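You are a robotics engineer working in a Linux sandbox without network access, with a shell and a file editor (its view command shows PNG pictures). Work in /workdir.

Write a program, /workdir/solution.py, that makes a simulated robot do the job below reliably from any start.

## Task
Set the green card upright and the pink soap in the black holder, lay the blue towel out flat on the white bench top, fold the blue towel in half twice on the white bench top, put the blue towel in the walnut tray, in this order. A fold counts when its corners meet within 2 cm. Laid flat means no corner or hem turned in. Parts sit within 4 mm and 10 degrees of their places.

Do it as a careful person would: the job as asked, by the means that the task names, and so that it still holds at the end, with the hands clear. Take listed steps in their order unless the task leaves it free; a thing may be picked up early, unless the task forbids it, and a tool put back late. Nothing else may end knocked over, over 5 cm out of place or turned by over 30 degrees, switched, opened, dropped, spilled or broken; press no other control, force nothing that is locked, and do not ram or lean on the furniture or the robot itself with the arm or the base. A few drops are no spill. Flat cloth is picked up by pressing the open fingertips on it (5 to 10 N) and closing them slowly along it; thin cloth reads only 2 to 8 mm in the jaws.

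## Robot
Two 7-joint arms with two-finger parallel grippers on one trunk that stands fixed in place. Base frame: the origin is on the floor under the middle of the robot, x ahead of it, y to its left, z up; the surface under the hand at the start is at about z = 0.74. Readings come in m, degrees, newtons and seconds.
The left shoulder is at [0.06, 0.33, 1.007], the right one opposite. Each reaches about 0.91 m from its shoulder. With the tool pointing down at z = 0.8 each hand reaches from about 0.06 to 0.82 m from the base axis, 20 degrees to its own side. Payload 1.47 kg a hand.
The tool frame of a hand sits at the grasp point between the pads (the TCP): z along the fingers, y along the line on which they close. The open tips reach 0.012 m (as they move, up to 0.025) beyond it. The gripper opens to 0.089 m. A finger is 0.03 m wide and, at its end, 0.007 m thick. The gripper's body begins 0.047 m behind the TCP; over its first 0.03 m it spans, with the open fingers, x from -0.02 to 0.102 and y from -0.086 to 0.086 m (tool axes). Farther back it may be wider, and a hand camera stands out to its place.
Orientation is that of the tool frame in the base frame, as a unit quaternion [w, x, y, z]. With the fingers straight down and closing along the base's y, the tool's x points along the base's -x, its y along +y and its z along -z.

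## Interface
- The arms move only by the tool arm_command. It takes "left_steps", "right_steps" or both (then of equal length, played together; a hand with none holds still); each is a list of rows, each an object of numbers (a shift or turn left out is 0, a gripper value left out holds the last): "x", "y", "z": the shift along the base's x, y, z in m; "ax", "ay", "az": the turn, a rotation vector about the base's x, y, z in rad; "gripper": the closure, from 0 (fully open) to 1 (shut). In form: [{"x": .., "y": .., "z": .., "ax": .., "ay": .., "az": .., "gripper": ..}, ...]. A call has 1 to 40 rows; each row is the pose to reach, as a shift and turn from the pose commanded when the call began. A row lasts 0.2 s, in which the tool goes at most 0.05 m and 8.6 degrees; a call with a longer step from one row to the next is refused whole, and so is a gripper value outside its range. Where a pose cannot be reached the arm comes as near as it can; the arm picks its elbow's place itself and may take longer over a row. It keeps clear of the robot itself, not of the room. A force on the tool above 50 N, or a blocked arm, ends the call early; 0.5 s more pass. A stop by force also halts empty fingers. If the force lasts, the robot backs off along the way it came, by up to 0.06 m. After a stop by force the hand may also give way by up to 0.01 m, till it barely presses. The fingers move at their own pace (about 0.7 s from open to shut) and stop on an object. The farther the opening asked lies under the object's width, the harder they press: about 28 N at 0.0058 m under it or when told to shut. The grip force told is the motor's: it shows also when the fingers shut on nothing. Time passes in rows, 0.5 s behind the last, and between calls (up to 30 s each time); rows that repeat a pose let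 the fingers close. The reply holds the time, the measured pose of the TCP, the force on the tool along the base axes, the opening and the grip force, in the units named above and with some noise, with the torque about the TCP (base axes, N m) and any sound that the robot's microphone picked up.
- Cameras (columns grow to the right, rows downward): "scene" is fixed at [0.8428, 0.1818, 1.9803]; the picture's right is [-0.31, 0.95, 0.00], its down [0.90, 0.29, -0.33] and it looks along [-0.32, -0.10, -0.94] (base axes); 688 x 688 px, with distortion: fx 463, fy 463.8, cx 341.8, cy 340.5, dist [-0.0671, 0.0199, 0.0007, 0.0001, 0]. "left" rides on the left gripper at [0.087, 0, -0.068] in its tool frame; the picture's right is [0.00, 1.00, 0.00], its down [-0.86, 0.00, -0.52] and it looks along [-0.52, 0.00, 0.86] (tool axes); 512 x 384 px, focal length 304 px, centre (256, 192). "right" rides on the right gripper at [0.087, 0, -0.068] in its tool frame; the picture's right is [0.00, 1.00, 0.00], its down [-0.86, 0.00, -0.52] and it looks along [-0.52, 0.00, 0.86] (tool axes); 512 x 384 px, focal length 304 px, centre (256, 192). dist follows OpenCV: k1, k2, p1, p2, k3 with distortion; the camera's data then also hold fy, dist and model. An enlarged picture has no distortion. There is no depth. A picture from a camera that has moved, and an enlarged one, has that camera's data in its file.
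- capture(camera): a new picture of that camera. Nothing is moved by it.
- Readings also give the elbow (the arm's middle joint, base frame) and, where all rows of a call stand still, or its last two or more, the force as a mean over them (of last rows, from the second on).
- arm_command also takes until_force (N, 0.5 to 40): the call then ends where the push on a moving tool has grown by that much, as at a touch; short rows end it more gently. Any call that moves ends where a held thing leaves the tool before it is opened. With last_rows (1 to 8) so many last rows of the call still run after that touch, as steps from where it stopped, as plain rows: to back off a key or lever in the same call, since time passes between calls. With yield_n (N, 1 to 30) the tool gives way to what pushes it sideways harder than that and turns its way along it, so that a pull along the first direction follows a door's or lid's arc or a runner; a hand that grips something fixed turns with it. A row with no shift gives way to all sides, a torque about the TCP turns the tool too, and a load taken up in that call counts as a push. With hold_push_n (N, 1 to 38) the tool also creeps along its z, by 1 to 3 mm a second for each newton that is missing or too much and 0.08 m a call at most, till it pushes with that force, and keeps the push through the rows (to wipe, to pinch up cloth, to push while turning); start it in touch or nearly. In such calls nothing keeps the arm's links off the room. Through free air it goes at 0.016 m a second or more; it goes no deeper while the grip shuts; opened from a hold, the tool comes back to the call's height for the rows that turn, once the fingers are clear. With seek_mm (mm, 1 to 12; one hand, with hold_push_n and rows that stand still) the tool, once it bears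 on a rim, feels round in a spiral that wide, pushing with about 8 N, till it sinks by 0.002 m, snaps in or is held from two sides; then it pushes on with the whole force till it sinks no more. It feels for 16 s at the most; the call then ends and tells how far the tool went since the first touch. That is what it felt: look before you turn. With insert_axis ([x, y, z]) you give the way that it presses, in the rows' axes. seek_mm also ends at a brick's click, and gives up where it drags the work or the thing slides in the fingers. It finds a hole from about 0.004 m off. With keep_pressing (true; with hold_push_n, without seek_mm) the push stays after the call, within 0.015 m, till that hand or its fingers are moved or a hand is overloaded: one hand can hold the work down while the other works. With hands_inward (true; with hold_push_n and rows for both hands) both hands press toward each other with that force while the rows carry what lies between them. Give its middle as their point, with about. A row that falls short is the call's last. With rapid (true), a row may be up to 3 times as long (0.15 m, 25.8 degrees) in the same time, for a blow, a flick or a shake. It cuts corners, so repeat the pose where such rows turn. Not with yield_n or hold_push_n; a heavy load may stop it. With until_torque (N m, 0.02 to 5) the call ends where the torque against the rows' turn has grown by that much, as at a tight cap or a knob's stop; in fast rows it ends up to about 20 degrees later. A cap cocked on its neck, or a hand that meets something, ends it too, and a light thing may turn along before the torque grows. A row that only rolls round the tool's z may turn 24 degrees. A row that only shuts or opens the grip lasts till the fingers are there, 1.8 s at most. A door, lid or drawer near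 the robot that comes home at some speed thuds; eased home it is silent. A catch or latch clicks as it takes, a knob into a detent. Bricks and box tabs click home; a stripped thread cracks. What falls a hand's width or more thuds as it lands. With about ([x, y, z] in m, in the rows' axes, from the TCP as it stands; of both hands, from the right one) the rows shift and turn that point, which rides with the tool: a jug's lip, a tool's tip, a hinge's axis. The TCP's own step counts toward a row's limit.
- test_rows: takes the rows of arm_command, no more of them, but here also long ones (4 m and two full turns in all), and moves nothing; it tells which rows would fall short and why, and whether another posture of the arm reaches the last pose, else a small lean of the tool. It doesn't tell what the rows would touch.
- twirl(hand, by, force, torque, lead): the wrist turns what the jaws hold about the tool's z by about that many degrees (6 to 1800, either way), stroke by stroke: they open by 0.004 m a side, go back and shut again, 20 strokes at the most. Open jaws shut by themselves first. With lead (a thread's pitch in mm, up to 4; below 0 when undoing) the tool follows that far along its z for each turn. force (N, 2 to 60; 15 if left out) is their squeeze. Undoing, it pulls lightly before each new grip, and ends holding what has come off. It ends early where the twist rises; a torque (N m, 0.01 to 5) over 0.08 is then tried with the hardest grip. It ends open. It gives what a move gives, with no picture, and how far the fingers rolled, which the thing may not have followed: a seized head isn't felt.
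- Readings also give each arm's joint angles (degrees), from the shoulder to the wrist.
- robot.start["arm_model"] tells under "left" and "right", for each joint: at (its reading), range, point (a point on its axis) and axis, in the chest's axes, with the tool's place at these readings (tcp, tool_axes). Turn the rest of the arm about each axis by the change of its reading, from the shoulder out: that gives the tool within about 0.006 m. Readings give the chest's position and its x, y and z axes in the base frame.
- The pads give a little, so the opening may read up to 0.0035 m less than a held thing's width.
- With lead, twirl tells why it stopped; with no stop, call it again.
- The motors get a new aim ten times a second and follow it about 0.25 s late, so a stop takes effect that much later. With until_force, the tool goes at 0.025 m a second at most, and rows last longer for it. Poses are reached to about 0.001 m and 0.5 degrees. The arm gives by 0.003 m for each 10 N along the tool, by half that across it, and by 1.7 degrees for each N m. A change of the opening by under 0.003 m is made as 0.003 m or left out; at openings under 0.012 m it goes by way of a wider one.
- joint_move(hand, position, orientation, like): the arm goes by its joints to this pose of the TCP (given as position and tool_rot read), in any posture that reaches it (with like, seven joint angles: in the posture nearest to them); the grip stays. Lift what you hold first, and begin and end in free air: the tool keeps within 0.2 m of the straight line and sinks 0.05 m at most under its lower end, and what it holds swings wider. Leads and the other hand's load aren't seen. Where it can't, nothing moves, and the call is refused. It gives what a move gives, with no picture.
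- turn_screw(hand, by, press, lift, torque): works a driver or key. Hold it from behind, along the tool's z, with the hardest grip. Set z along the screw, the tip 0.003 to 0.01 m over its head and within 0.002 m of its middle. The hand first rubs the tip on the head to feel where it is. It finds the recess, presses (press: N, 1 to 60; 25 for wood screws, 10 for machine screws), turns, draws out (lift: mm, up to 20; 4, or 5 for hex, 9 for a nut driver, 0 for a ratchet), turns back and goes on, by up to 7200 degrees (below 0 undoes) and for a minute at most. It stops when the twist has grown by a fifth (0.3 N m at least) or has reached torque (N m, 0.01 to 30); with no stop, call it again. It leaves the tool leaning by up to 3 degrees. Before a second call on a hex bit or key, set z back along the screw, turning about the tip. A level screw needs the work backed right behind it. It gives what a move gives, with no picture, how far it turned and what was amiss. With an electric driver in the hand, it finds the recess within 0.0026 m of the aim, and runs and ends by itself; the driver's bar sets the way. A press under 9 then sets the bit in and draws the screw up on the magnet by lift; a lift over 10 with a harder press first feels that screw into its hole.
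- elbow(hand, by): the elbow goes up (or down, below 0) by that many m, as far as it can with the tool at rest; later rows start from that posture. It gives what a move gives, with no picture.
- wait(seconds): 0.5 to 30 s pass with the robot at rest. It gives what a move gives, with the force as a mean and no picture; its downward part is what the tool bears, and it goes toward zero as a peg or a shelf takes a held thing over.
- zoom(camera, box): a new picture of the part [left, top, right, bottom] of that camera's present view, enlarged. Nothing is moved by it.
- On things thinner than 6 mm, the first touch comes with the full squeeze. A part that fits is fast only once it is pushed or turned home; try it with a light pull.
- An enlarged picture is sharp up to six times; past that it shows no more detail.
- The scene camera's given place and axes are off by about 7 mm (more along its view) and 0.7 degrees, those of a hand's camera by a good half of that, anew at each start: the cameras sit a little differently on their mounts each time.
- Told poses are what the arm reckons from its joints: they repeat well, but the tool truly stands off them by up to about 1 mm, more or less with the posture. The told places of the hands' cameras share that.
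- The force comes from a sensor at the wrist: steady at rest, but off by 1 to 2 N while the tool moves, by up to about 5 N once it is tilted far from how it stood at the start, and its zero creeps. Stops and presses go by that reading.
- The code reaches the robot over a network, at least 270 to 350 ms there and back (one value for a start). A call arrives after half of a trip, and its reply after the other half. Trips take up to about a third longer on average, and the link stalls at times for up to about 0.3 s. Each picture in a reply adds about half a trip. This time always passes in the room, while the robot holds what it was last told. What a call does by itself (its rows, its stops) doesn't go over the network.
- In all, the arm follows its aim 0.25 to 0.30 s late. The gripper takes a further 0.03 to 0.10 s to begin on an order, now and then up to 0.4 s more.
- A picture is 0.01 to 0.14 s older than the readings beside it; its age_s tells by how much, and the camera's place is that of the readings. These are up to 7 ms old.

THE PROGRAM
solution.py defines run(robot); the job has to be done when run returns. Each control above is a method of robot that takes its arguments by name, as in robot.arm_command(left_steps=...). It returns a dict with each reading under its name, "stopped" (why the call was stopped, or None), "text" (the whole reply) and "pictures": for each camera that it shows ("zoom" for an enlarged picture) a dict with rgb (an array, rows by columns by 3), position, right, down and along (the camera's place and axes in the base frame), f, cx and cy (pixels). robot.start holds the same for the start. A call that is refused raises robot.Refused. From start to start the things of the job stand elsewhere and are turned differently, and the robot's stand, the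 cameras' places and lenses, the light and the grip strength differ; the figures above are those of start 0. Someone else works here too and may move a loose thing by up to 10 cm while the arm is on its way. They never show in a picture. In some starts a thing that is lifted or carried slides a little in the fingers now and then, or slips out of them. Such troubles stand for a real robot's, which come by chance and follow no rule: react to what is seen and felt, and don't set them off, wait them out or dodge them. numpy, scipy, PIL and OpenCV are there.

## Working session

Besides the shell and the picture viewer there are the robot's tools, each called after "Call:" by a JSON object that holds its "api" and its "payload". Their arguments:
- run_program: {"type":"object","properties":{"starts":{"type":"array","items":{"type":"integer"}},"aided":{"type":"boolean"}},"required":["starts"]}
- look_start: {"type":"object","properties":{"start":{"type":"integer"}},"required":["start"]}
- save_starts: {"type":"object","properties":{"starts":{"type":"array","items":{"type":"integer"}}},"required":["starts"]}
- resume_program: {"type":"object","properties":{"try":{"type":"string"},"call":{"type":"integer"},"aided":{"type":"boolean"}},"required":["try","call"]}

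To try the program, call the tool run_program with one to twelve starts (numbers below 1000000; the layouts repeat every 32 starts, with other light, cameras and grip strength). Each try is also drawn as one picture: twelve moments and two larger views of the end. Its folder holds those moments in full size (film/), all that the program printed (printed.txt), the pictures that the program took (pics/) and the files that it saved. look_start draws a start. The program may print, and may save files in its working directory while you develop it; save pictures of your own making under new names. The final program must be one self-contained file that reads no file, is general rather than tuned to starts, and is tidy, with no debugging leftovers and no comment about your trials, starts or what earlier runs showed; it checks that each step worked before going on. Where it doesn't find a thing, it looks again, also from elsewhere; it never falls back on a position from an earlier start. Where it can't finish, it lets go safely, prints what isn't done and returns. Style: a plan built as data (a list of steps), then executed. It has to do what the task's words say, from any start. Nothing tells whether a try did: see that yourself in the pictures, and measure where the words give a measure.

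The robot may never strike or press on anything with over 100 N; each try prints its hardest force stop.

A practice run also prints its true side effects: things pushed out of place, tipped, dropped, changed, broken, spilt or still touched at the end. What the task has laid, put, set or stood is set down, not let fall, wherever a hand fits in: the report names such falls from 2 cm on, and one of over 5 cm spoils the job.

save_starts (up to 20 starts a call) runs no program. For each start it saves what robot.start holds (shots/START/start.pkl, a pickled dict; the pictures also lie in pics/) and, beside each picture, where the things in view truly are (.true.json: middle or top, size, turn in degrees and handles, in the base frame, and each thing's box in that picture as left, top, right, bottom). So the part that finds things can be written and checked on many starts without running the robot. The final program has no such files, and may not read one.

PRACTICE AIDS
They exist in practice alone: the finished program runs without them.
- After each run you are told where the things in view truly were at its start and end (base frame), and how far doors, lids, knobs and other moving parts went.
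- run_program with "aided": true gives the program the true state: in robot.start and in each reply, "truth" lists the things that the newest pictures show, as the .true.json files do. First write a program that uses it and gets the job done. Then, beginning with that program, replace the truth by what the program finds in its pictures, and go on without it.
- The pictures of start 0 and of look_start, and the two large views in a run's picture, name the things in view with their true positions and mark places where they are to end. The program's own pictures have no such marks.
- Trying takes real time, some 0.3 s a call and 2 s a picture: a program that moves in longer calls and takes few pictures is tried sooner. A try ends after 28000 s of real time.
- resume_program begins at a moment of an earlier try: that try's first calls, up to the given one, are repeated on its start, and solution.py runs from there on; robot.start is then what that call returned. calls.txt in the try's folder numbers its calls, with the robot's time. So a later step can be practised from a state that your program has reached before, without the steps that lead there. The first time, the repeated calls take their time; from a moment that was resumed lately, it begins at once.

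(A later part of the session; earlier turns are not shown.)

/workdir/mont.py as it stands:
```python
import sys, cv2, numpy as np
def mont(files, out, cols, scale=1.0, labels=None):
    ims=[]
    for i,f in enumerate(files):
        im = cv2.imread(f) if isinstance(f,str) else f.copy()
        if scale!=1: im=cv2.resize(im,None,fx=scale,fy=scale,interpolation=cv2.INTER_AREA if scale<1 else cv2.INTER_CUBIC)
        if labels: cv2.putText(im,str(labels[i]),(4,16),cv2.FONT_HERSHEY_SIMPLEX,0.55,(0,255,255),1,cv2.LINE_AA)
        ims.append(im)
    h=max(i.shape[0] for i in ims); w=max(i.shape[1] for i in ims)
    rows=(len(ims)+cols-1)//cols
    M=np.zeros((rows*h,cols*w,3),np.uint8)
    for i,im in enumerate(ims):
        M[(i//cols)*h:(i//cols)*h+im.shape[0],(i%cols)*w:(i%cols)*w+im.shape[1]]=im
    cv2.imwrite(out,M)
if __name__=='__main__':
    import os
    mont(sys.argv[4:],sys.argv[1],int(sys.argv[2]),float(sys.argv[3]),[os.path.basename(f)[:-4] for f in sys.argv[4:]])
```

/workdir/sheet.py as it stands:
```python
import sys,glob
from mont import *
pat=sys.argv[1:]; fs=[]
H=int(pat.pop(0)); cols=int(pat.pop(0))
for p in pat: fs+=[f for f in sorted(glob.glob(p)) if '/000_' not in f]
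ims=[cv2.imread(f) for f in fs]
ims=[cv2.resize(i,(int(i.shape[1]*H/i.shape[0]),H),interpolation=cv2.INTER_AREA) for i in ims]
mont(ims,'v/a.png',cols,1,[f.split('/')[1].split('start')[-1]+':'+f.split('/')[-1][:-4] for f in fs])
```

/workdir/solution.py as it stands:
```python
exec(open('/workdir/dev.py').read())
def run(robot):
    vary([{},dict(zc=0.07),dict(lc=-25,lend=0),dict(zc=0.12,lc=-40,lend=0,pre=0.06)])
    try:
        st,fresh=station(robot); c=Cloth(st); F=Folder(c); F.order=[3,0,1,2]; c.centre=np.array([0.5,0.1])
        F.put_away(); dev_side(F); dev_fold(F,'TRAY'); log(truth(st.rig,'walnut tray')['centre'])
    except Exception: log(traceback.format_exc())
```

```bash
cd /workdir; cat src/i_flat.py src/f_station.py
```

```text
# ---------------------------------------------------------------- laying the towel out

class Spreader:
    """Lays the towel out flat: it finds its way to the two corners of a short hem, lifts them and draws the rest out."""

    def __init__(self, cloth):
        self.cloth, self.rig, self.station = cloth, cloth.rig, cloth.station
        self.twists = cycle((0, 70, -70, 180))
        self.doubts, self.failed = {}, []
        self.room = self.site = None

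    def choose_site(self):
        self.room = Room(self.station)
        reaches = [(h, (end * (LENGTH / 2 - 0.04), SIDE[h] * 0.13), limit) for h in HANDS for end, limit in ((1, 0.82), (-1, 0.72))]
        cost, self.site = self.room.site(LENGTH, WIDTH, reaches)
        log('  flat site', round(cost, 2), self.site.origin[:2].round(2), round(self.site.yaw))  # DEV

    def trail_site(self, anchor):
        """Where one hand can draw the towel out behind it so that the other gets at its corners, after the cost."""
        free = other(anchor)
        reaches = [(anchor, (0.21, 0.0), 0.68), (anchor, (-0.25, 0.0), 0.8), (free, (0.2, 0.0), 0.76), (free, (0.02, 0.0), 0.72)]
        pairs = [{anchor: (-0.25, 0.0), free: point} for point in ((0.02, 0.06), (0.02, -0.06), (0.2, 0.0))]
        return self.room.site(0.52, 0.24, reaches, pairs, 0.09, range(-180, 180, 10), taper=0.4)

    def wide_site(self, span):
        """Where the hands can lay a long edge: the hand that keeps hold, the way they go, their span, the site."""
        options = []
        for anchor, way, width in product(HANDS, (-1, 1), {min(span - 0.01, limit) for limit in (0.27, 0.34, 0.42)}):
            corner = (-0.12 * way, SIDE[anchor] * (width / 2 if span < 0.44 else width / 4))
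            reaches = [(h, (0.14 * x, SIDE[h] * width / 2), 0.77) for h in HANDS for x in (-1, 1)] + [(other(anchor), corner, 0.74)]
            pair = {anchor: (0.14 * way, SIDE[anchor] * width / 2), other(anchor): corner}
            cost, site = self.room.site(0.31, width + 0.04, reaches, [pair], yaws=range(-50, 51, 10))
            options.append((cost + 4 * (span - width) + 0.5 * max(self.doubts[anchor] - 1.5, 0), anchor, way, width, site))
        log('  wide site', [round(float(x), 2) if not isinstance(x, (str, Frame)) else x for x in min(options, key=lambda option: option[0])[:4]])  # DEV
        return min(options, key=lambda option: option[0])[1:]

    def cost(self, hand, corner, along):
        tried = sum(np.linalg.norm(place - corner.tip) < 0.012 for place in self.failed)
        return self.cloth.approach(hand, Pinch.at(corner, along))[0] + corner.doubt + 3 * tried

    def take(self, corners, hems):
        self.failed += [corner.tip for corner in corners.values()]
        self.doubts.update({h: corner.doubt for h, corner in corners.items()})
        self.doubts.update({h: corner.doubt for h, corner in self.cloth.take_corners(corners, hems).items()})
        self.cloth.raise_grips()
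        self.failed.clear()

    def take_hem(self, outline):
        """Takes two free corners that a whole short hem joins, if there are such."""
        options = []
        for left, right in product([c for c in outline.corners if c.doubt < 2.5], repeat=2):
            line = right.tip - left.tip
            along = unit(line)
            if 0.25 < np.linalg.norm(line) < 0.315 and min((left.edges @ along).max(), (right.edges @ -along).max()) > 0.94:
                cost = self.cost("left", left, along) + self.cost("right", right, -along) + 5 * (1 + along[1])
                options.append((cost, {"left": left, "right": right}, {"left": along, "right": -along}))
        cost, corners, hems = min(options, key=lambda option: option[0], default=(99, None, None))
        if cost < 16:
            self.take(corners, hems)
        return cost < 16

    def take_first(self, outline):
        """Takes a free corner, if there is one."""
        trails = {h: self.trail_site(h)[0] for h in HANDS}
        options = [(self.cost(h, c, hem) + 2 * (trails[h] - min(trails.values())), h, c, hem)
                   for h in HANDS for c in outline.corners for hem in c.edges]
        cost, hand, corner, hem = min(options, key=lambda option: option[0], default=(99, None, None, None))
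        if cost < 10:
            self.take({hand: corner}, {hand: hem})
        return cost < 10

    def take_second(self):
        """Takes another corner with the free hand, best one that a short hem joins to the held one."""
        anchor, = self.cloth.holding
        hand, held, options = other(anchor), self.rig.position(anchor)[:2], []
        for corner in self.cloth.look().corners:
            span = np.linalg.norm(held - corner.tip)
            for hem in corner.edges if span > 0.16 and corner.doubt < 5 else []:
                joined = hem @ unit(held - corner.tip) > 0.85
                options.append((self.cost(hand, corner, hem) + corner.doubt + 2 * (not joined) + 4 * (span > 0.31), corner, hem))
        cost, corner, hem = min(options, key=lambda option: option[0], default=(99, None, None))
        log('  second', round(cost, 1), np.round([o[0] for o in options], 1))  # DEV
        if cost < 17:
            self.take({hand: corner}, {hand: hem})

    def haul(self, outline):
        """Draws the heap to where both hands get at it, and so also changes its shape."""
        goal = self.room.site(0.34, 0.3, [(h, (0.1, 0.0), 0.68) for h in HANDS])[1].origin[:2]
        depth = ndimage.distance_transform_edt(outline.mask) * outline.grid.cell
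        places = outline.grid.places((depth > 0.025) & (depth < 0.035))
        middle = outline.points.mean(0)
        way = goal - middle if np.linalg.norm(goal - middle) > 0.05 else direction(np.random.uniform(0, 360)) * 0.08
        pinches = [Pinch(places[np.argmax(places @ way)], direction(angle), 0.06) for angle in (0, 45, 90, 135)]
        _, facing, hand, pinch = min([(*self.cloth.approach(h, p), h, p) for h in HANDS for p in pinches], key=lambda o: o[0])
        self.cloth.hover({hand: pinch}, {hand: facing})
        self.cloth.pinch({hand: pinch}, {hand: facing}, feel=True)
        pose = self.rig.pose(hand).but(lean=(0.0, 0.0))
        self.rig.go({hand: [self.rig.leaning(hand, pose.but(at_height(way * share, 0.0), z=TOP + z))
                            for share, z in ((0.1, 0.07), (0.9, 0.07), (1.0, 0.03))]}, 0.15)
        self.cloth.let_go([hand])

    def trail(self):
        """Lets the towel hang from one corner and draws it out over the bench."""
        anchor, = self.cloth.holding
        site = self.trail_site(anchor)[1]
        self.cloth.park()
        self.cloth.raise_grips()
        self.cloth.carry(site, [(0.21, 0.55), (0.2, 0.5), (-0.2, 0.08), (-0.25, 0.04)], twist=next(self.twists) * -SIDE[anchor])
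        self.cloth.centre = site.origin[:2]

    def hang(self):
        """Lifts the two held corners and finds out how far apart they are."""
        start = max(-0.29, 0.2 - self.site.origin[0])
        self.cloth.carry(self.site, [(-0.1, 0.3), (start, 0.46)], float(np.clip(self.cloth.edge()[2] - 0.02, 0.2, 0.36)))
        return self.cloth.stretch(0.5)

    def lay_wide(self, span):
        """Lays a long hem or a diagonal down, so that the other corners show, and keeps one end of it."""
        anchor, way, width, site = self.wide_site(span)
        self.cloth.carry(site, [(-0.14 * way, 0.37), (-0.14 * way, 0.3), (0.09 * way, 0.06), (0.14 * way, 0.022)], width)
        self.cloth.centre = site.origin[:2]
        self.cloth.let_go([other(anchor)])

    def draw_out(self, span):
        """Draws the towel, held by a short hem, away from the robot onto the bench; its lower hem meets the top trailing."""
        start, end = self.site.inward(self.cloth.edge()[0])[0], LENGTH / 2 - 0.04
        stops = [(start + 0.01, 0.43), (start + 0.12, 0.395), (start + 0.2, 0.33), (end - 0.05, 0.06), (end, 0.02)]
        self.cloth.carry(self.site, stops, span - 0.006)
        self.cloth.let_go(HANDS)
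        self.cloth.centre = self.site.origin[:2]

    def advance(self):
        """One move towards a flat towel, by what the hands hold. Returns whether it ended with the towel drawn out."""
        if not self.cloth.holding:
            outline = self.cloth.look()
            if not self.take_hem(outline) and not self.take_first(outline):
                self.haul(outline)
        elif len(self.cloth.holding) == 1:
            self.trail()
            self.take_second()
        else:
            span = self.hang()
            if 0.22 < span < 0.285:
                self.draw_out(span)
                return True
            self.lay_wide(span)
            self.take_second()
        return False

    def lies_flat(self):
        outline = self.cloth.look()
        tips = np.array([corner.tip for corner in outline.sheet(self.site.yaw)])
        spans = np.linalg.norm(tips[[0, 1, 2, 3, 0, 1]] - tips[[1, 2, 3, 0, 2, 3]], axis=1)
        full = np.array([WIDTH, LENGTH] * 2 + [math.hypot(WIDTH, LENGTH)] * 2)
        scale = np.clip(np.median(spans / full), 0.985, 1.015)
        filled = outline.area / cv2.contourArea(tips.astype(np.float32))
        log('  flat?', ((spans / scale - full) * 1000).round(), round(scale, 3), round(filled, 3))  # DEV
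        return np.all(np.abs(spans / scale - full) < 0.013) and 0.96 < filled < 1.03

    def spread(self):
        self.choose_site()
        for _ in range(8):
            try:
                if self.advance():
                    return
            except Trouble as trouble:
                show(self.rig, f'trouble {trouble}')  # DEV
                self.cloth.let_go(self.cloth.empty_hands())
        raise Trouble("no short hem of the towel could be taken")


# ---------------------------------------------------------------- the workplace

class Station:
    """The robot at the bench, with what it knows of the things there."""

    LEVELS = {HOLDER: TOP, CARD: TOP + 0.008, SOAP: TOP, TRAY: TOP}

    def __init__(self, robot):
        self.rig = Rig(robot)
        self.eyes = Eyes(self.rig, robot.start["pictures"])
        self.bench = Bench(self.eyes.whole["scene"])
        self.things, self.held, self.pinching, self.last_view = {}, {}, {}, None
        self.clutter = self.heap = np.zeros((0, 2))

    def rest(self, hand, back=0.0):
        """A pose that leaves the view free and keeps off the walls."""
        side = 1 if hand == "left" else -1
        y = float(np.clip(0.52 * side, self.bench.low[1] - 0.1, self.bench.high[1] - 0.02))
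        position = np.array([0.30 - back if abs(y) > 0.48 else 0.34 - back / 2, y, 1.0 + back])
        busy = hand in self.held or hand in self.pinching
        return Pose(position, self.rig.chain[hand].azimuth(position), opening=None if busy else 0.04)

    def park(self, hands=HANDS, back=0.0):
        goals = {h: self.rest(h, back) for h in hands if self.rig.miss(h, self.rest(h, back)) > 0.4}
        if goals:
            self.rig.move({h: self.rig.route(h, goal, TOP + 0.14)[::2] for h, goal in goals.items()})
        for hand, goal in goals.items():
            if self.rig.miss(hand, goal) > 0.4 or abs(self.rig.joints(hand)[2]) > 25 and goal.opening:
                self.rig.unwind(hand, goal)

    def prepare(self):
        """Parks the arms, looks the bench over and gauges the hand cameras."""
        for hand in HANDS:
            self.rig.unwind(hand, self.rest(hand))
        view = self.eyes.look("scene")
        self.bench = Bench(view)
        self.eyes.balance("scene", view, self.level_points(self.bench.low, self.bench.high))
        self.survey()
        for hand in HANDS:
            self.gauge(hand)

    @staticmethod
    def level_points(low, high, count=30):
        return np.array([(x, y, TOP) for x, y in product(*np.linspace(low, high, count).T)])

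    def survey(self):
        """Finds the things, the towel and whatever else stands on the bench, with the scene camera."""
        self.park()
        self.things, clutter, heap = {}, [], []
        for start in (0.0, 0.58):
            low = self.bench.low + [0.0, start]
            view = self.eyes.look("scene", self.level_points(low, low + [0.62, 0.81], 2))
            for shape, level in self.LEVELS.items():
                frame = shape.find(view, level, self.bench)
                if frame and (shape not in self.things or view.inside(view.project(shape.corners(frame))).all()):
                    self.things[shape] = frame
            grid = Grid(low, low + [0.69, 0.81], 0.006)
            cloth = grid.from_above(view, TOP + 0.01, blueness(view))[0] > 0.5
            cloth = ndimage.binary_opening(cloth, iterations=3)
            odd = np.maximum(darkness(view), np.hypot(view.red, view.blue) / 0.3).astype(np.float32)
            odd = (grid.from_above(view, TOP + 0.02, odd)[0] > 0.5) & ~ndimage.binary_dilation(cloth, iterations=3)
            clutter.append(grid.places(ndimage.binary_opening(ndimage.binary_closing(odd))))
            heap.append(grid.places(cloth))
        self.clutter, self.heap = np.vstack(clutter), np.vstack(heap)
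        self.clutter = self.clutter[self.bench.margin(self.clutter) > 0.03]
        for shape in set(self.things) - {CARD}:
            local = self.things[shape].inward(np.insert(self.clutter, 2, TOP, axis=1))[:, :2]
            self.clutter = self.clutter[np.any(np.abs(local) > shape.size[:2] / 2 + 0.022, axis=1)]

    def align(self, seen, measured):
        """Shifts the scene camera, and all that it told, so that it agrees with a hand camera."""
        shift = at_height(measured.origin - seen.origin, 0.0)
        if np.linalg.norm(self.eyes.offset["scene"] + shift) < 0.05:
            self.eyes.offset["scene"] = self.eyes.offset["scene"] + shift
            self.things = {shape: Frame(frame.origin + shift, frame.axes) for shape, frame in self.things.items()}
            self.bench.low, self.clutter, self.heap = (xy + shift[:2] for xy in (self.bench.low, self.clutter, self.heap))

    def obstacles(self, but=()):
        """Points on everything hard that stands on the bench."""
        points = [shape.points(frame) for shape, frame in self.things.items() if shape not in but]
        return np.vstack(points + [np.insert(self.clutter, 2, TOP + z, axis=1) for z in (0.02, 0.07)])

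    def free_spots(self, hand, room, but=()):
        """Places in easy reach with that much bare bench around them, the nearest to the hand first."""
        spots = self.level_points(self.bench.low, self.bench.high, 60)[:, :2]
        taken = np.vstack([self.obstacles(but)[:, :2], self.heap])
        space = np.minimum(KDTree(taken).query(spots)[0], self.bench.margin(spots))
        if TRAY in self.things:
            space[np.linalg.norm(spots - self.things[TRAY].origin[:2], axis=1) < 0.15] = 0.0
        reach = np.linalg.norm(spots - self.rig.chain[hand].shoulder[:2], axis=1)
        cost = 20 * np.maximum(room - space, 0) + 20 * np.maximum(np.abs(reach - 0.48) - 0.21, 0)
        return spots[np.argsort(cost + np.linalg.norm(spots - self.rig.position(hand)[:2], axis=1))]

    def gauge(self, hand):
        for attempt, spot in enumerate(self.free_spots(hand, 0.11)[:120:30]):
            heading = self.rig.chain[hand].azimuth(spot) + 40 * attempt
            pose = Pose(at_height(spot + 0.02 * direction(heading), TOP + 0.035), heading, opening=MAX_OPENING)
            self.rig.travel({hand: self.rig.leaning(hand, pose)})
            view = self.eyes.look(hand)
            if self.eyes.gauge(hand, view):
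                self.eyes.balance(hand, view, self.level_points(spot - 0.05, spot + 0.05))
                return self.park([hand])
        raise Trouble(f"the {hand} camera does not see its fingertips")

    def level(self, shape):
        """The height on which a thing stands."""
        seats = {CARD: Holder.SLOT, SOAP: Holder.RECESS}
        if shape in seats and shape in self.things and HOLDER in self.things:
            if np.all(np.abs(self.things[HOLDER].inward(self.things[shape].origin)[:2]) < HOLDER.size[:2] / 2):
                return TOP + seats[shape][2]
        return self.LEVELS[shape]

    def sight(self, hand, shape):
        """Looks for a thing with a hand's camera, first closely and then widely."""
        last = self.things.get(shape)
        for part in [shape.corners(last, 0.03), None] if last else [None]:
            view = self.last_view = self.eyes.look(hand, part)
            if hand in self.held:
                load, grip = self.held[hand]
                view.hide(load.corners(self.rig.tool(hand) @ grip, 0.002))
            frame = shape.find(view, self.level(shape), self.bench, last)
            if frame:
                return frame
        return None

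    def search(self, shape):
        """Looks for a thing again: with the arms further back, then from above with each hand."""
        others = dict(self.things)
        others.pop(shape, None)
        for back in (0.0, 0.1):
            self.park(back=back)
            for low in self.level_points(self.bench.low, self.bench.low + [0.2, 0.9], 2)[:, :2].tolist() + [None]:
                part = None if low is None else self.level_points(low, np.add(low, 0.5), 2)
                frame = shape.find(self.eyes.look("scene", part), self.LEVELS[shape], self.bench)
                if frame:
                    self.things = {**others, shape: frame}
                    return
        self.things = others
        for y in np.linspace(self.bench.high[1] - 0.25, self.bench.low[1] + 0.25, 5):
            hand = "left" if y > 0 else "right"
            self.park([other(hand)])
            pose = Pose((self.bench.low[0] + 0.1, y, 1.05), 180.0 if y > 0 else -180.0)
            pose = pose.but(heading=self.rig.chain[hand].azimuth(pose.position) + 160 * np.sign(y))
            self.rig.move({hand: self.rig.route(hand, self.rig.leaning(hand, pose), 1.0)})
            frame = self.sight(hand, shape)
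            if frame:
                self.things[shape] = frame
                return
        raise Trouble(f"the {shape.name} is not to be seen")

    def where(self, shape):
        if shape not in self.things:
            self.search(shape)
        return self.things[shape]

    def home_in(self, hand, shape, hover):
        """Hovers over a thing till the hand's camera finds it where it was expected."""
        for _ in range(6):
            expected = self.where(shape)
            self.park([other(hand)])
            self.rig.travel({hand: hover(expected)}, TOP + 0.15)
            frame = self.sight(hand, shape)
            if not frame:
                del self.things[shape]
                continue
            if not self.eyes.offset["scene"].any():
                self.align(expected, frame)
            self.things[shape] = frame
            swing = abs(wrap(frame.yaw - expected.yaw, shape.period))
            if np.linalg.norm(frame.origin - expected.origin) < 0.008 and swing < 4:
                return frame
        raise Trouble(f"the {shape.name} does not stay in view")
```

```bash
cd /workdir; cat src/e_outline.py src/g_parts.py; cat /tmp/harness_flat.py; cat runs/072_start57/log.txt
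```

```text
# ---------------------------------------------------------------- the towel's silhouette

LENGTH, WIDTH = 0.44, 0.295


class Corner:
    """A corner of a silhouette, with the straight edges that leave it."""

    def __init__(self, tip, edges, lengths=(0.1, 0.1), blunt=0.0):
        self.tip, self.edges = np.array(tip, float), np.array(edges, float)
        self.lengths, self.blunt, self.covered = np.array(lengths), blunt, 0.0
        self.inward = unit(self.edges.sum(0))
        self.angle = math.degrees(math.acos(np.clip(self.edges[0] @ self.edges[1], -1.0, 1.0)))

    def moved(self, shift):
        return Corner(self.tip + shift, self.edges)

    @property
    def doubt(self):
        """Near 0 for a free corner of the cloth itself; above 2 for what is more likely made by a fold."""
        return (((self.angle - 90) / 11) ** 2 + (max(self.blunt - 0.002, 0) / 0.002) ** 2
                + np.sum(np.maximum(0.045 - self.lengths, 0) / 0.012) + self.covered)


class Outline:
    """The silhouette of the blue cloth, seen from above."""

    STEP = 0.002

    def __init__(self, view, centre, half, z=TOP + 0.005):
        self.grid = grid = Grid(np.asarray(centre)[:2] - half, np.asarray(centre)[:2] + half, max(0.001, half / 280))
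        blue, seen = grid.from_above(view, z, blueness(view))
        self.seen = seen & (grid.from_above(view, z, view.clear)[0] > 0)
        self.light = np.log(grid.from_above(view, z, view.colour[..., 2])[0] + 1.0)
        labels, count = ndimage.label(ndimage.binary_opening((cv2.GaussianBlur(blue, (0, 0), 0.7) > 0.5) & seen))
        sizes = np.bincount(labels.ravel(), minlength=2)[1:]
        self.mask = ndimage.binary_fill_holes(labels == np.argmax(sizes) + 1)
        self.area = self.mask.sum() * grid.cell ** 2
        self.points = grid.places(self.mask)[::7]
        self.border = self.trace() if self.area > 4e-4 else np.zeros((0, 2))

    def trace(self):
        contour = max(cv2.findContours(self.mask.astype(np.uint8), cv2.RETR_EXTERNAL, cv2.CHAIN_APPROX_NONE)[0], key=len)
        line = self.grid.place(contour[::1 if cv2.contourArea(contour, True) > 0 else -1, 0])
        line = ndimage.gaussian_filter1d(line, 1.0, axis=0, mode="wrap")
        run = np.r_[0.0, np.cumsum(np.linalg.norm(np.diff(line, axis=0), axis=1))]
        return np.column_stack([np.interp(np.arange(0.0, run[-1], self.STEP), run, part) for part in line.T])

    @cached_property
    def known(self):
        """Which points of the border are the cloth's edge, and not that of something in front."""
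        clear = ndimage.binary_erosion(self.seen, iterations=4).astype(np.float32)
        return self.grid.read(clear, self.border, order=0) > 0.5

    def edge(self, index, sense):
        """The straight stretch of border that leaves a point: a point on it, its direction and its length."""
        order = (index + sense * np.arange(2, min(250, len(self.border) // 2))) % len(self.border)
        points, count = self.border[order], 5
        while count < len(points) and self.known[order[count]]:
            chord = points[count] - points[0]
            if np.abs((points[:count] - points[0]) @ across(unit(chord))).max() > 0.0008 + 0.03 * np.linalg.norm(chord):
                break
            count += 1
        near = points[:min(max(count - 2, 4), 22)]
        way = np.linalg.svd(near - near.mean(0))[2][0]
        return near.mean(0), way * np.sign(way @ (near[-1] - near[0])), (count + 1) * self.STEP

    def sheet(self, yaw):
        """The silhouette's four extreme corners, near left, near right, far right and far left as seen along `yaw`."""
        way = direction(yaw + wrap(cv2.minAreaRect(self.border.astype(np.float32))[2] - yaw, 90))
        tips = [self.border[np.argmax(self.border @ (x * way + y * across(way)))] for x, y in ((-1, 1), (-1, -1), (1, -1), (1, 1))]
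        return [Corner(tip, (unit(tips[i - 3] - tip), unit(tips[i - 1] - tip))) for i, tip in enumerate(tips)]

    @cached_property
    def corners(self):
        """The outward corners, the likeliest to be the cloth's own first."""
        if len(self.border) < 40:
            return []
        before, after = self.border - np.roll(self.border, 5, 0), np.roll(self.border, -5, 0) - self.border
        bend = np.degrees(np.arctan2(before[:, 0] * after[:, 1] - before[:, 1] * after[:, 0], np.sum(before * after, 1)))
        steep = ndimage.gaussian_gradient_magnitude(self.light, 0.0015 / self.grid.cell) * 0.001 / self.grid.cell
        inner = ndimage.binary_erosion(self.mask, iterations=round(0.006 / self.grid.cell))
        places, steep = self.grid.places(inner), steep[inner]
        found = []
        for index in np.flatnonzero((bend > 40) & (bend == ndimage.maximum_filter1d(bend, 11, mode="wrap"))):
            if not self.known[(index + np.arange(-5, 6)) % len(bend)].all():
                continue
            (a, first, reach), (b, second, other_reach) = self.edge(index, 1), self.edge(index, -1)
            if abs(first @ second) > 0.87:
                continue
            tip = a + first * np.linalg.solve(np.column_stack([first, -second]), b - a)[0]
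            corner = Corner(tip, (first, second), (reach, other_reach), np.linalg.norm(self.border - tip, axis=1).min())
            near = np.linalg.norm(places - tip, axis=1) < 0.048
            corner.covered = min(3.0, 30 * np.mean(steep[near] > 0.03)) if near.any() else 3.0
            found.append(corner)
        return sorted(found, key=lambda corner: corner.doubt)


# ---------------------------------------------------------------- the card and the soap

class Part:
    """A thing that goes into the holder, and how it is handled."""

    def __init__(self, shape, seat, sink, leeway, grasp_height, turns, spare, feel):
        self.shape, self.seat, self.sink, self.leeway = shape, seat, sink, leeway
        self.grasp_height, self.turns, self.spare, self.feel = grasp_height, turns, spare, feel

    def width(self, turn_by):
        return self.shape.size[0 if turn_by % 180 else 1]


CARD_PART = Part(CARD, Holder.SLOT, sink=0.014, leeway=(0.0025, 0.004, 0.004), grasp_height=0.048, turns=(0, 180),
                 spare=0.02, feel=[(0, 0), (0, 1.2), (0, -1.2), (0, 2.4), (0, -2.4)])
SOAP_PART = Part(SOAP, Holder.RECESS, sink=0.0055, leeway=(0.004, 0.007, 0.004), grasp_height=0.0035,
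                 turns=(90, 270, 0, 180), spare=0.013, feel=[(0, 0), (0, 0), (0, 1.5), (0, -1.5), (1.5, 0), (-1.5, 0)])


class Fitter:
    """Sets parts into the holder."""

    def __init__(self, station):
        self.station, self.rig, self.eyes = station, station.rig, station.eyes
        self.trued, self.depth_error = set(), 0.0

    def choose_hand(self, part):
        places = [self.station.where(shape).origin for shape in (part.shape, HOLDER)]
        reach = {h: max(np.linalg.norm((p - self.rig.chain[h].shoulder)[:2]) for p in places) for h in HANDS}
        return "left" if reach["left"] < max(0.69, reach["right"]) else "right"

    def awkwardness(self, hand, pose, opening, obstacles):
        roll = abs(self.rig.roll(hand, pose))
        return roll / 180 + 5 * (roll > 170) + 1000 * max(0.0, 0.006 - pose.clearance(obstacles, opening))

    def grasp(self, hand, part, frame):
        """The best pose in which to take a part, and by how much it is turned against the part."""
        obstacles = self.station.obstacles([part.shape]) if part.shape is SOAP else []
        options = []
        for turn_by in part.turns:
            opening = part.width(turn_by) + part.spare
            pose = Pose(frame.outward(UP * part.grasp_height), frame.yaw + turn_by, opening=opening)
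            pose = self.rig.leaning(hand, pose)
            uneven = opening * abs(pose.axes[2, 1])
            cost = self.awkwardness(hand, pose, opening, obstacles) + 2 * (turn_by not in part.turns[:2]) + 500 * uneven
            options.append((cost, turn_by, pose.but(UP * max(0.0, uneven / 2 - 0.003), opening=opening)))
        return min(options, key=lambda option: option[:2])[1:]

    def take(self, hand, part, lift=0.03):
        """Grips and lifts a part. Returns whether this grasp will do for setting it in."""
        def hover(frame):
            height = max(frame.origin[2] + part.shape.size[2] + 0.03, TOP + 0.09)
            return self.grasp(hand, part, frame)[1].but(z=height, opening=0.075)

        frame = self.station.home_in(hand, part.shape, hover)
        turn_by, pose = self.grasp(hand, part, frame)
        above = pose.but(z=frame.origin[2] + part.shape.size[2] + 0.008, opening=pose.opening)
        self.rig.go({hand: self.rig.route(hand, above.but(z=self.rig.position(hand)[2], opening=pose.opening), 0) + [above]}, 0.12)
        if self.rig.move({hand: [pose]}, 0.025, until_force=6):
            raise Trouble(f"the fingers met something beside the {part.shape.name}")
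        self.rig.play({hand: [pose.but(opening=part.width(turn_by) + gap) for gap in (0.009, 0.005)]
                       + [pose.but(opening=max(0.0, part.width(turn_by) - 0.008))] * 3})
        upright = Pose(UP * (pose.position[2] - frame.origin[2]), turn_by,
                       (pose.lean @ direction(pose.heading)) * direction(turn_by))
        self.station.held[hand], self.depth_error = (part.shape, upright.tool.inverse()), 0.0
        self.measure_grip(hand, part)
        if part.shape is SOAP:
            self.depth_error = self.station.held[hand][1].origin[2] - upright.tool.inverse().origin[2]
            self.station.held[hand] = part.shape, upright.tool.inverse()
        self.rig.go({hand: [self.rig.leaning(hand, pose.but(UP * lift))]}, 0.06)
        del self.station.things[part.shape]
        return turn_by in part.turns[:2]

    def measure_grip(self, hand, part):
        """Sees anew how a part sits between the fingers."""
        tool = self.rig.tool(hand)
        expected = tool @ self.station.held[hand][1]
        view = self.eyes.look(hand, part.shape.corners(expected, 0.012))
        if part.shape is SOAP:
            view.clear[:] = 1
        frame, share = part.shape.fit(view, expected, part.shape.colour(view), (0.004, 0.004, 0.002, 0.02, 0.02, 0.005))
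        log('in hand', share, (tool.inverse() @ frame).origin * 1000, np.degrees(turn_vector(expected.axes.T @ frame.axes)))  # DEV
        if share < 0.3 or self.rig.opening(hand) < min(part.shape.size[:2]) - 0.005:
            del self.station.held[hand]
            raise Trouble(f"the {part.shape.name} is not in the hand")
        self.station.held[hand] = part.shape, Frame(-UP * self.depth_error, np.eye(3)) @ tool.inverse() @ frame

    def seating(self, hand, part, holder):
        """The pose of the hand that puts the held part in its seat."""
        def cost(pose):
            if part.shape is CARD:
                return self.awkwardness(hand, pose, 0.0, [])
            return self.awkwardness(hand, pose, 0.0, []) + 2 * (direction(pose.heading) @ holder.axes[:2, 1] > 0)

        grip = self.station.held[hand][1]
        return min((Pose.of(holder @ Frame.level(part.seat, yaw) @ grip.inverse()) for yaw in (0, 180)), key=cost)

    def lower(self, hand, pose, height):
        """Lowers a held part, gently from that height above a pose on. Returns how far above the pose it ends."""
        start = pose.but(UP * height)
        self.rig.go({hand: [pose.but(z=self.rig.position(hand)[2]), start, start]}, 0.08)
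        self.rig.go({hand: [start]})
        self.rig.move({hand: [pose.but(UP * -0.002)]}, 0.008, until_force=3.5)
        log('lowered', (self.rig.position(hand) - pose.position) * 1000, self.rig.force(hand), str(self.rig.state['stopped'])[:20])  # DEV
        return self.rig.position(hand)[2] - pose.position[2]

    def release(self, hand, part, frame):
        pose, width = self.rig.pose(hand), self.rig.opening(hand)
        self.rig.play({hand: [pose.but(opening=width + share * part.spare) for share in (0.3, 0.6, 1.0, 1.0)]})
        del self.station.held[hand]
        self.station.things[part.shape] = frame
        self.rig.go({hand: [self.rig.leaning(hand, pose.but(z=TOP + 0.11))]}, 0.12)

    def set_aside(self, hand, part):
        """Puts a held part down where the hand can take it from any side."""
        grip = self.station.held[hand][1]
        frame = Frame.level(at_height(self.station.free_spots(hand, 0.1)[0], TOP), (self.rig.tool(hand) @ grip).yaw)
        pose = Pose.of(frame @ grip.inverse())
        self.rig.travel({hand: pose.but(UP * 0.03)}, TOP + 0.13)
        self.lower(hand, pose, 0.006)
        self.release(hand, part, frame)

    def true_up(self, hand):
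        """Corrects the hand camera's distance from the fingertips by what two opposite views of the holder disagree in."""
        line = unit(Eyes.FINGERTIPS.mean(0) - self.eyes.mount[hand].origin)
        for _ in range(3):
            places, drifts = [], []
            for roll in (-80, 80) if self.rig.roll(hand, self.rig.pose(hand)) < 0 else (80, -80):
                def hover(at):
                    heading = self.rig.chain[hand].azimuth(at.origin) + roll
                    return self.rig.leaning(hand, Pose(at_height(at.origin, TOP + 0.11), heading, opening=MAX_OPENING))

                places.append(self.station.home_in(hand, HOLDER, hover).outward(Holder.RECESS))
                ray, shift = places[-1] - self.station.last_view.position, self.rig.tool(hand).axes @ line
                drifts.append(shift - ray * shift[2] / ray[2])
            gap, drift = places[1] - places[0], drifts[0] - drifts[1]
            distance = gap @ drift / (drift @ drift)
            log('true up', distance * 1000, (distance * drift - gap) * 1000)  # DEV
            if abs(distance) < 0.012 and np.linalg.norm(distance * drift - gap) < 0.004:
                self.eyes.offset[hand] = self.eyes.offset[hand] + distance * line
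                self.trued.add(hand)
                return

    def slide_card(self, hand):
        """Shifts the card along the slot by as much as it was seen to be off."""
        seat = self.station.things[HOLDER] @ Frame.level(Holder.SLOT, 0)
        error = seat.inward(self.station.things[CARD].origin)[0] * seat.axes[:, 0]
        self.take(hand, CARD_PART, lift=0.004)
        self.lower(hand, self.rig.pose(hand).but(-error - UP * 0.004), 0.004)
        self.release(hand, CARD_PART, seat)

    def place(self, part):
        hand = self.choose_hand(part)
        if hand not in self.trued:
            self.true_up(hand)
        if part.shape is CARD and self.station.level(CARD) == TOP + part.seat[2]:
            return self.slide_card(hand)
        if not self.take(hand, part):
            self.set_aside(hand, part)
            self.take(hand, part)
        for offset in part.feel:
            holder = self.station.home_in(hand, HOLDER, lambda at: self.seating(hand, part, at).but(z=TOP + 0.1))
            self.measure_grip(hand, part)
            dev_parts(self, hand, part, holder)  # DEV
            pose = self.seating(hand, part, holder).but(holder.axes[:, :2] @ offset / 1000)
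            if self.lower(hand, pose, part.sink + 0.004) < 0.55 * part.sink:
                return self.release(hand, part, holder @ Frame.level(part.seat, 0))
            self.rig.go({hand: [pose.but(z=TOP + 0.1)]}, 0.08)
        raise Trouble(f"the {part.shape.name} does not go into the holder")

    def seated(self, part):
        """Whether a hand's camera shows the part in its seat."""
        station, hand = self.station, self.choose_hand(part)
        if station.level(part.shape) != TOP + part.seat[2]:
            return False

        def hover(holder):
            poses = [Pose(at_height(holder.outward(part.seat), TOP + 0.125), holder.yaw + turn_by, opening=MAX_OPENING)
                     for turn_by in (-90, -65, -115)]
            return self.rig.leaning(hand, next(p for p in poses if abs(self.rig.roll(hand, p)) < 168))

        seat = station.home_in(hand, HOLDER, hover) @ Frame.level(part.seat, 0)
        view = self.eyes.look(hand, part.shape.corners(seat, 0.02))
        shape, play = (SLOTTED_CARD, 0.02) if part.shape is CARD else (SUNK_SOAP, 0.003)
        frame, share = shape.fit(view, seat, shape.colour(view), (0.01, 0.003, 0.002, play, 0.03, 0.1))
        middle = seat.inward(frame.outward(UP * shape.bounds[1, 2] / 2)) - UP * shape.bounds[1, 2] / 2
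        log('seated', part.shape.name, share, middle * 1000, frame.tilt, wrap(frame.yaw - seat.yaw))  # DEV
        if share < 0.5:
            del station.things[part.shape]
            return False
        station.things[part.shape] = Frame.level(at_height(frame.origin, seat.origin[2]), frame.yaw)
        return np.all(np.abs(middle) < part.leeway) and frame.tilt < 7.5 and abs(wrap(frame.yaw - seat.yaw)) < 7
exec(open('/workdir/dev.py').read())
def run(robot):
    try:
        st,fresh=station(robot)
        if fresh:
          st.prepare(); F=Fitter(st)
          for part in (CARD_PART,SOAP_PART):
            for k in range(3):
              try: F.place(part)
              except Trouble as e:
                log('TROUBLE',e); st.held.clear(); st.rig.grip({h:0.07 for h in HANDS}); st.things.pop(part.shape,None); continue
              ok=F.seated(part)
              if ok: break
          holder=st.things[HOLDER]; st.survey(); st.align(st.things[HOLDER],holder); checkpoint(st,'parts done')
        c=Cloth(st); S=Spreader(c)
        for k in range(3):
            try: S.spread()
            except Trouble as e:
                show(st.rig,'TROUBLE '+str(e)); c.put_down(); continue
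            c.look(); tc(st.rig); checkpoint(st,'spread')
            if truth(st.rig,'blue towel')['lies_open']>0.985: break
    except Exception: log(traceback.format_exc())
variant 0
{}
resumed /workdir/runs/070_start57/ck_131.pkl
[299 rt119] look 133 area 0.26 open 0.27 | 0.1 #2 d139 | 0.2 #2 d257 | 1.0 #0 d212
  crease 40 [1.9474 2.0484 2.8727]
[312.1 rt143] pinched lean [14]  l: p=[0.3  0.52 1.  ] F=[0.  0.2 0.9] o=0.0398 r: p=[0.512 0.094 0.752] F=[-1.  -2.3  9.5] o=0.0082
[318 rt173] down layers [[0, 0], [-12, 6], [-1, -18], [1, -31]] z [3, 8, 27, 43] # [3, 0, 1, 2] SPREAD 39.2 open 0.24 top 0.843
[320 rt184] down layers [[0, 0], [-11, 1], [-5, -25], [-4, -42]] z [35, 45, 38, 37] # [3, 0, 1, 2] SPREAD 43.9 open 0.26 top 0.799
[330 rt198] TRAY layers [[0, 0], [-10, 2], [-4, -24], [-4, -41]] z [36, 45, 38, 37] # [3, 0, 1, 2] SPREAD 43.5 open 0.27 top 0.799
[0.563, -0.332, 0.752]
```

```bash
cd /workdir; grep -l "offs" runs/*/log.txt | tail -40; for f in $(grep -l "offs" runs/*/log.txt | tail -14); do echo == $f; grep -E "variant|pinch|offs|^\{|^\(" $f | cut -c1-220; done
```

```text
runs/029_start15/log.txt
runs/030_start15/log.txt
runs/031_start15/log.txt
runs/032_start15/log.txt
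runs/033_start15/log.txt
runs/034_start15/log.txt
runs/035_start15/log.txt
runs/036_start15/log.txt
runs/037_start15/log.txt
runs/038_start15/log.txt
== runs/029_start15/log.txt
  offs [[6, 7], [3, 1], [-8, -22], [-1, 13]] ang -4 spread 0.0352 open 0.28 top 0.778 centre [0.359, -0.096, 0.753]
variant 0
[145.8 rt22] pinched  l: p=[0.4  0.3  0.95] F=[ 0.1 -0.1  0.2] o=0.0405 r: p=[ 0.408 -0.121  0.749] F=[-1.7 -2.6 10. ] o=0.0168
  offs [[7, 13], [2, -11], [-8, -16], [0, 14]] ang 13 spread 0.033 open 0.24 top 0.789 centre [0.524, -0.43, 0.762]
== runs/030_start15/log.txt
  offs [[6, 7], [3, 1], [-8, -22], [-1, 13]] ang -4 spread 0.0352 open 0.28 top 0.778 centre [0.359, -0.096, 0.753]
variant 1
[143.9 rt33] pinched  l: p=[0.4  0.3  0.95] F=[-0.1 -0.6 -0.3] o=0.0405 r: p=[ 0.414 -0.123  0.75 ] F=[2.1 0.4 9.3] o=0.0181
  offs [[-8, 0], [16, 4], [3, -19], [-11, 15]] ang 15 spread 0.0372 open 0.27 top 0.785 centre [0.517, -0.439, 0.761]
== runs/031_start15/log.txt
  offs [[6, 7], [3, 1], [-8, -22], [-1, 13]] ang -4 spread 0.0352 open 0.28 top 0.778 centre [0.359, -0.096, 0.753]
variant 2
[146.1 rt25] pinched  l: p=[0.4  0.3  0.95] F=[ 0.  -0.2 -0.1] o=0.0405 r: p=[ 0.413 -0.108  0.754] F=[-1.3 -3.5 10.6] o=0.0164
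  offs [[-1, 24], [9, -13], [-4, -24], [-4, 13]] ang 14 spread 0.0479 open 0.24 top 0.786 centre [0.521, -0.429, 0.762]
== runs/032_start15/log.txt
  offs [[6, 7], [3, 1], [-8, -22], [-1, 13]] ang -4 spread 0.0352 open 0.28 top 0.778 centre [0.359, -0.096, 0.753]
variant 3
[145.2 rt23] pinched  l: p=[0.4  0.3  0.95] F=[ 0.2 -0.2 -0.2] o=0.0405 r: p=[ 0.414 -0.127  0.749] F=[-1.1 -0.7 11.2] o=0.0125
  offs [[-2, 7], [12, 1], [-7, -20], [-2, 11]] ang 14 spread 0.0311 open 0.28 top 0.779 centre [0.522, -0.43, 0.761]
== runs/033_start15/log.txt
[121.7 rt28] pinched  l: p=[ 0.443 -0.126  0.745] F=[-0.2 -1.9  7.1] o=0.0071 r: p=[ 0.274 -0.115  0.744] F=[-0.5 -1.2  6.9] o=0.0144
  offs [[5, -12], [7, 0], [-6, 1], [-6, 11]] ang -2 spread 0.0255 open 0.26 top 0.786 centre [0.368, 0.065, 0.752]
{'name': 'blue towel', 'centre': [0.368, 0.065, 0.752], 'corners': [[0.479, -0.014, 0.745], [0.48, 0.132, 0.743], [0.261, 0.142, 0.743], [0.255, -0.003, 0.746]], 'top_z': 0.786, 'own_corners': [[0.478, 0.12, 0.771], [0.4
== runs/034_start15/log.txt
  offs [[5, -12], [7, 0], [-6, 1], [-6, 11]] ang -2 spread 0.0255 open 0.26 top 0.786 centre [0.368, 0.065, 0.752]
variant 0
[142.7 rt87] pinched  l: p=[0.4  0.4  0.95] F=[-0.1 -0.2 -0.1] o=0.04 r: p=[0.371 0.041 0.752] F=[-0.9 -3.  11.3] o=0.0183
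  offs [[6, -12], [7, 0], [-5, 1], [-8, 10]] ang 14 spread 0.0262 open 0.21 top 0.811 centre [0.503, -0.358, 0.766]
  offs [[6, -12], [8, 1], [-6, 1], [-8, 10]] ang 13 spread 0.0255 open 0.22 top 0.804 centre [0.525, -0.434, 0.764]
  offs [[7, -12], [7, 1], [-5, 1], [-8, 10]] ang 13 spread 0.0269 open 0.24 top 0.794 centre [0.526, -0.436, 0.762]
== runs/035_start15/log.txt
  offs [[5, -12], [7, 0], [-6, 1], [-6, 11]] ang -2 spread 0.0255 open 0.26 top 0.786 centre [0.368, 0.065, 0.752]
variant 1
[142.6 rt31] pinched  l: p=[0.4  0.4  0.95] F=[ 0.  -0.2 -0.2] o=0.04 r: p=[0.371 0.041 0.752] F=[-0.6 -1.7 10.9] o=0.0183
  offs [[4, -17], [7, 6], [-5, 2], [-6, 8]] ang 14 spread 0.0272 open 0.19 top 0.856 centre [0.507, -0.363, 0.8]
  offs [[7, -20], [5, 10], [-6, 3], [-6, 6]] ang 15 spread 0.0294 open 0.22 top 0.805 centre [0.526, -0.433, 0.766]
  offs [[7, -19], [5, 10], [-6, 3], [-6, 6]] ang 14 spread 0.0294 open 0.26 top 0.791 centre [0.527, -0.438, 0.758]
== runs/036_start15/log.txt
  offs [[5, -12], [7, 0], [-6, 1], [-6, 11]] ang -2 spread 0.0255 open 0.26 top 0.786 centre [0.368, 0.065, 0.752]
variant 2
[142.3 rt24] pinched  l: p=[0.4  0.4  0.95] F=[-0.1 -0.1  0.1] o=0.04 r: p=[0.37  0.032 0.754] F=[-0.9 -0.1  5.4] o=0.014
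  offs [[6, -20], [8, 17], [-6, 0], [-8, 3]] ang 17 spread 0.0369 open 0.25 top 0.807 centre [0.5, -0.352, 0.764]
  offs [[6, -21], [8, 19], [-6, 0], [-8, 3]] ang 17 spread 0.04 open 0.25 top 0.802 centre [0.522, -0.426, 0.766]
  offs [[8, -25], [6, 21], [-6, 1], [-8, 3]] ang 16 spread 0.0465 open 0.26 top 0.798 centre [0.523, -0.43, 0.764]
== runs/037_start15/log.txt
  offs [[5, -12], [7, 0], [-6, 1], [-6, 11]] ang -2 spread 0.0255 open 0.26 top 0.786 centre [0.368, 0.065, 0.752]
variant 0
[142.8 rt22] pinched  l: p=[0.4  0.4  0.95] F=[ 0.1 -0.6  0. ] o=0.04 r: p=[0.374 0.063 0.749] F=[-0.2 -1.6  9.9] o=0.0164
  offs [[0, -12], [10, -1], [-3, 2], [-7, 10]] ang -2 spread 0.0228 open 0.15 top 0.86 centre [0.369, 0.036, 0.803]
  offs [[1, -16], [11, 3], [-3, 4], [-10, 9]] ang 0 spread 0.0273 open 0.25 top 0.786 centre [0.369, -0.016, 0.753]
[156.2 rt66] pinched  l: p=[0.4  0.4  0.95] F=[ 0.1 -0.4  0. ] o=0.04 r: p=[ 0.372 -0.038  0.75 ] F=[-1.5 -1.6  8.3] o=0.0144
  offs [[-1, -17], [12, 8], [-3, 2], [-9, 6]] ang -1 spread 0.0273 open 0.18 top 0.854 centre [0.373, -0.054, 0.789]
  offs [[2, -20], [11, 11], [-3, 5], [-11, 4]] ang -3 spread 0.0326 open 0.26 top 0.787 centre [0.374, -0.095, 0.754]
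[169.0 rt114] pinched  l: p=[0.399 0.4   0.95 ] F=[-0.1 -0.2  0. ] o=0.04 r: p=[ 0.379 -0.102  0.752] F=[-1.3 -3.1 13.2] o=0.0209
  offs [[-2, 7], [12, -2], [-2, -2], [-7, -2]] ang -4 spread 0.0191 open 0.15 top 0.862 centre [0.373, -0.123, 0.802]
  offs [[5, -31], [8, 19], [-3, 10], [-10, 3]] ang -6 spread 0.0496 open 0.27 top 0.779 centre [0.372, -0.175, 0.754]
== runs/038_start15/log.txt
  offs [[5, -12], [7, 0], [-6, 1], [-6, 11]] ang -2 spread 0.0255 open 0.26 top 0.786 centre [0.368, 0.065, 0.752]
variant 1
[142.3 rt18] pinched  l: p=[0.4  0.4  0.95] F=[ 0.2 -0.4  0.2] o=0.04 r: p=[0.374 0.069 0.75 ] F=[-0.2 -1.9  9. ] o=0.0181
  offs [[2, -18], [10, 11], [-4, -1], [-8, 8]] ang 2 spread 0.0298 open 0.18 top 0.855 centre [0.367, 0.049, 0.789]
  offs [[5, -22], [9, 17], [-7, 3], [-7, 2]] ang 2 spread 0.0401 open 0.27 top 0.785 centre [0.366, 0.009, 0.755]
[155.8 rt54] pinched  l: p=[0.4  0.4  0.95] F=[ 0.3 -0.5 -0.3] o=0.04 r: p=[ 0.37  -0.002  0.748] F=[-0.6 -2.8  9.4] o=0.0183
  offs [[0, -27], [13, 20], [-5, 7], [-8, 0]] ang 4 spread 0.049 open 0.2 top 0.859 centre [0.367, -0.024, 0.792]
  offs [[4, -31], [11, 24], [-6, 9], [-9, -2]] ang 5 spread 0.055 open 0.27 top 0.785 centre [0.369, -0.065, 0.755]
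[169.1 rt89] pinched  l: p=[0.4  0.4  0.95] F=[ 0.2 -0.1 -0.1] o=0.04 r: p=[ 0.376 -0.078  0.749] F=[ 0.  -2.6 15.7] o=0.0172
  offs [[2, -22], [13, 19], [-5, 6], [-9, -3]] ang 5 spread 0.0428 open 0.18 top 0.868 centre [0.373, -0.103, 0.797]
  offs [[4, -31], [11, 26], [-6, 9], [-9, -4]] ang 7 spread 0.057 open 0.27 top 0.787 centre [0.38, -0.148, 0.755]
```

```bash
cd /workdir; ls runs/072_start57 runs/072_start57/pics; cat runs/072_start57/calls.txt | tail -22 | cut -c1-200
```

```text
runs/072_start57:
calls.txt
film
film.png
log.txt
o_133.png
pics
printed.txt
solution.py

runs/072_start57/pics:
168_zoom.json
168_zoom.png
170_right.json
170_right.png
175_right.json
175_right.png
177_right.json
177_right.png
183_right.json
183_right.png
126 286.0 s arm_command
127 288.4 s arm_command
128 290.1 s joint_move
129 292.0 s arm_command
130 292.3 s capture
131 293.8 s arm_command
132 299.2 s arm_command
133 299.5 s zoom
134 304.9 s arm_command
135 305.2 s capture
136 307.8 s arm_command
137 312.1 s arm_command
138 318.0 s arm_command
139 318.4 s capture
140 320.4 s arm_command
141 320.7 s capture
142 322.6 s arm_command
143 323.8 s arm_command
144 325.5 s arm_command
145 327.9 s arm_command
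146 328.2 s capture
147 329.8 s arm_command
```

```bash
cd /workdir; cat runs/034_start15/solution.py; cat runs/037_start15/solution.py; python3 sheet.py 380 3 'runs/072_start57/pics/17*_right.png' 'runs/072_start57/pics/183_right.png' 'runs/072_start57/pics/168_zoom.png'
```

```text
exec(open('/workdir/dev.py').read())
def run(robot):
    rig=Rig(robot); rig.call('capture',camera='scene'); o0=offs(rig,0)
    v=variant(); h='right'
    op,tilt,gap,F,zc,zend=[(0.06,14,0.008,8,0.785,0.772),(0.06,14,0.008,8,0.83,0.772),(0.05,20,0.008,5,0.785,0.772)][v]
    ctr=np.array([0.367,0.063]); TC=np.array([0.525,-0.443]); rot=14+2
    edge,d=np.array([0.367,-0.009]),direction(88)
    p=at_height(edge+d*(op/2-gap),0.768); P=Pose(p,near_heading(rig,h,p,angle_of(d)+90),d*tilt)
    rig.move({h:[P.but(z=0.85,opening=op),P]}); w=0.018
    apinch(rig,{h:P},d,op,w,F)
    g=rig.position(h)[:2]; dst=TC+rot2(rot)@(g-ctr); d2=rot2(rot)@d; hd=P.heading+rot
    mid=dst+d2*0.26
    rig.move({h:[P.but(position=at_height(g-d*0.03,0.765)),Pose(at_height(mid,zc),hd,d2*tilt),Pose(at_height(dst+d2*0.08,zc),hd,d2*tilt)]},speed=0.12); rig.call('capture',camera=h); offs(rig,rot)
    rig.move({h:[Pose(at_height(dst,zend),hd,d2*tilt)]},speed=0.1)
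    show(rig,'down'); Q=rig.pose(h); D=at_height(d2,0);  rig.call('capture',camera=h); offs(rig,rot)
    rig.move({h:[Q.but(opening=w+(op-w)*s,shift=-D*(op-w)*s/2) for s in (0.33,0.67,1)]+[Q.but(z=0.88,shift=-D*(op-w)/2)]},speed=0.2)
    rig.move({'right':[Pose([0.25,-0.62,0.95],hd)]})
    look(rig,0.18); o1=offs(rig,rot); log('change',(o1-o0).round(0).tolist())
exec(open('/workdir/dev.py').read())
def run(robot):
    rig=Rig(robot); rig.call('capture',camera='scene'); o0=offs(rig,0)
    v=variant(); h='right'
    V=[[(0.08,14,0.008,10,0.83),(0.06,14,0.008,8,0.83),(0.07,0,-0.004,12,0.83)],[(0.089,20,0.012,10,0.83),(0.07,25,0.015,12,0.83),(0.07,10,0.008,16,0.83)]][v]
    for op,tilt,gap,F,zc in V:
        Q=np.array(truth(rig,'blue towel')['corners'])[:,:2]; Q=Q[np.argsort(Q[:,1])[:2]]; edge=Q.mean(0); d=across(unit(Q[0]-Q[1])); d*=np.sign(d[1])
        log('V',op,tilt,gap,F,zc)
        p=at_height(edge+d*(op/2-gap),0.772); P=Pose(p,near_heading(rig,h,p,angle_of(d)+90),d*tilt)
        rig.move({h:[P.but(z=0.85,opening=op),P]}); w=0.02
        apinch(rig,{h:P},d,op,w,F)
        g=rig.position(h)[:2]
        rig.move({h:[P.but(position=at_height(g,zc)),P.but(position=at_height(g-d*0.03,zc))]},speed=0.12); rig.call('capture',camera=h); offs(rig,0)
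        rig.move({h:[P.but(position=at_height(g-d*0.09,0.765))]},speed=0.1)
        show(rig,'down'); Q=rig.pose(h); D=at_height(d,0)
        rig.move({h:[Q.but(opening=w+(op-w)*s,shift=-D*(op-w)*s/2) for s in (0.33,0.67,1)]+[Q.but(z=0.88,shift=-D*(op-w)/2)]},speed=0.2)
        rig.call('capture',camera=h); o1=offs(rig,0); log('change',(o1-o0).round(0).tolist()); o0=o1
```

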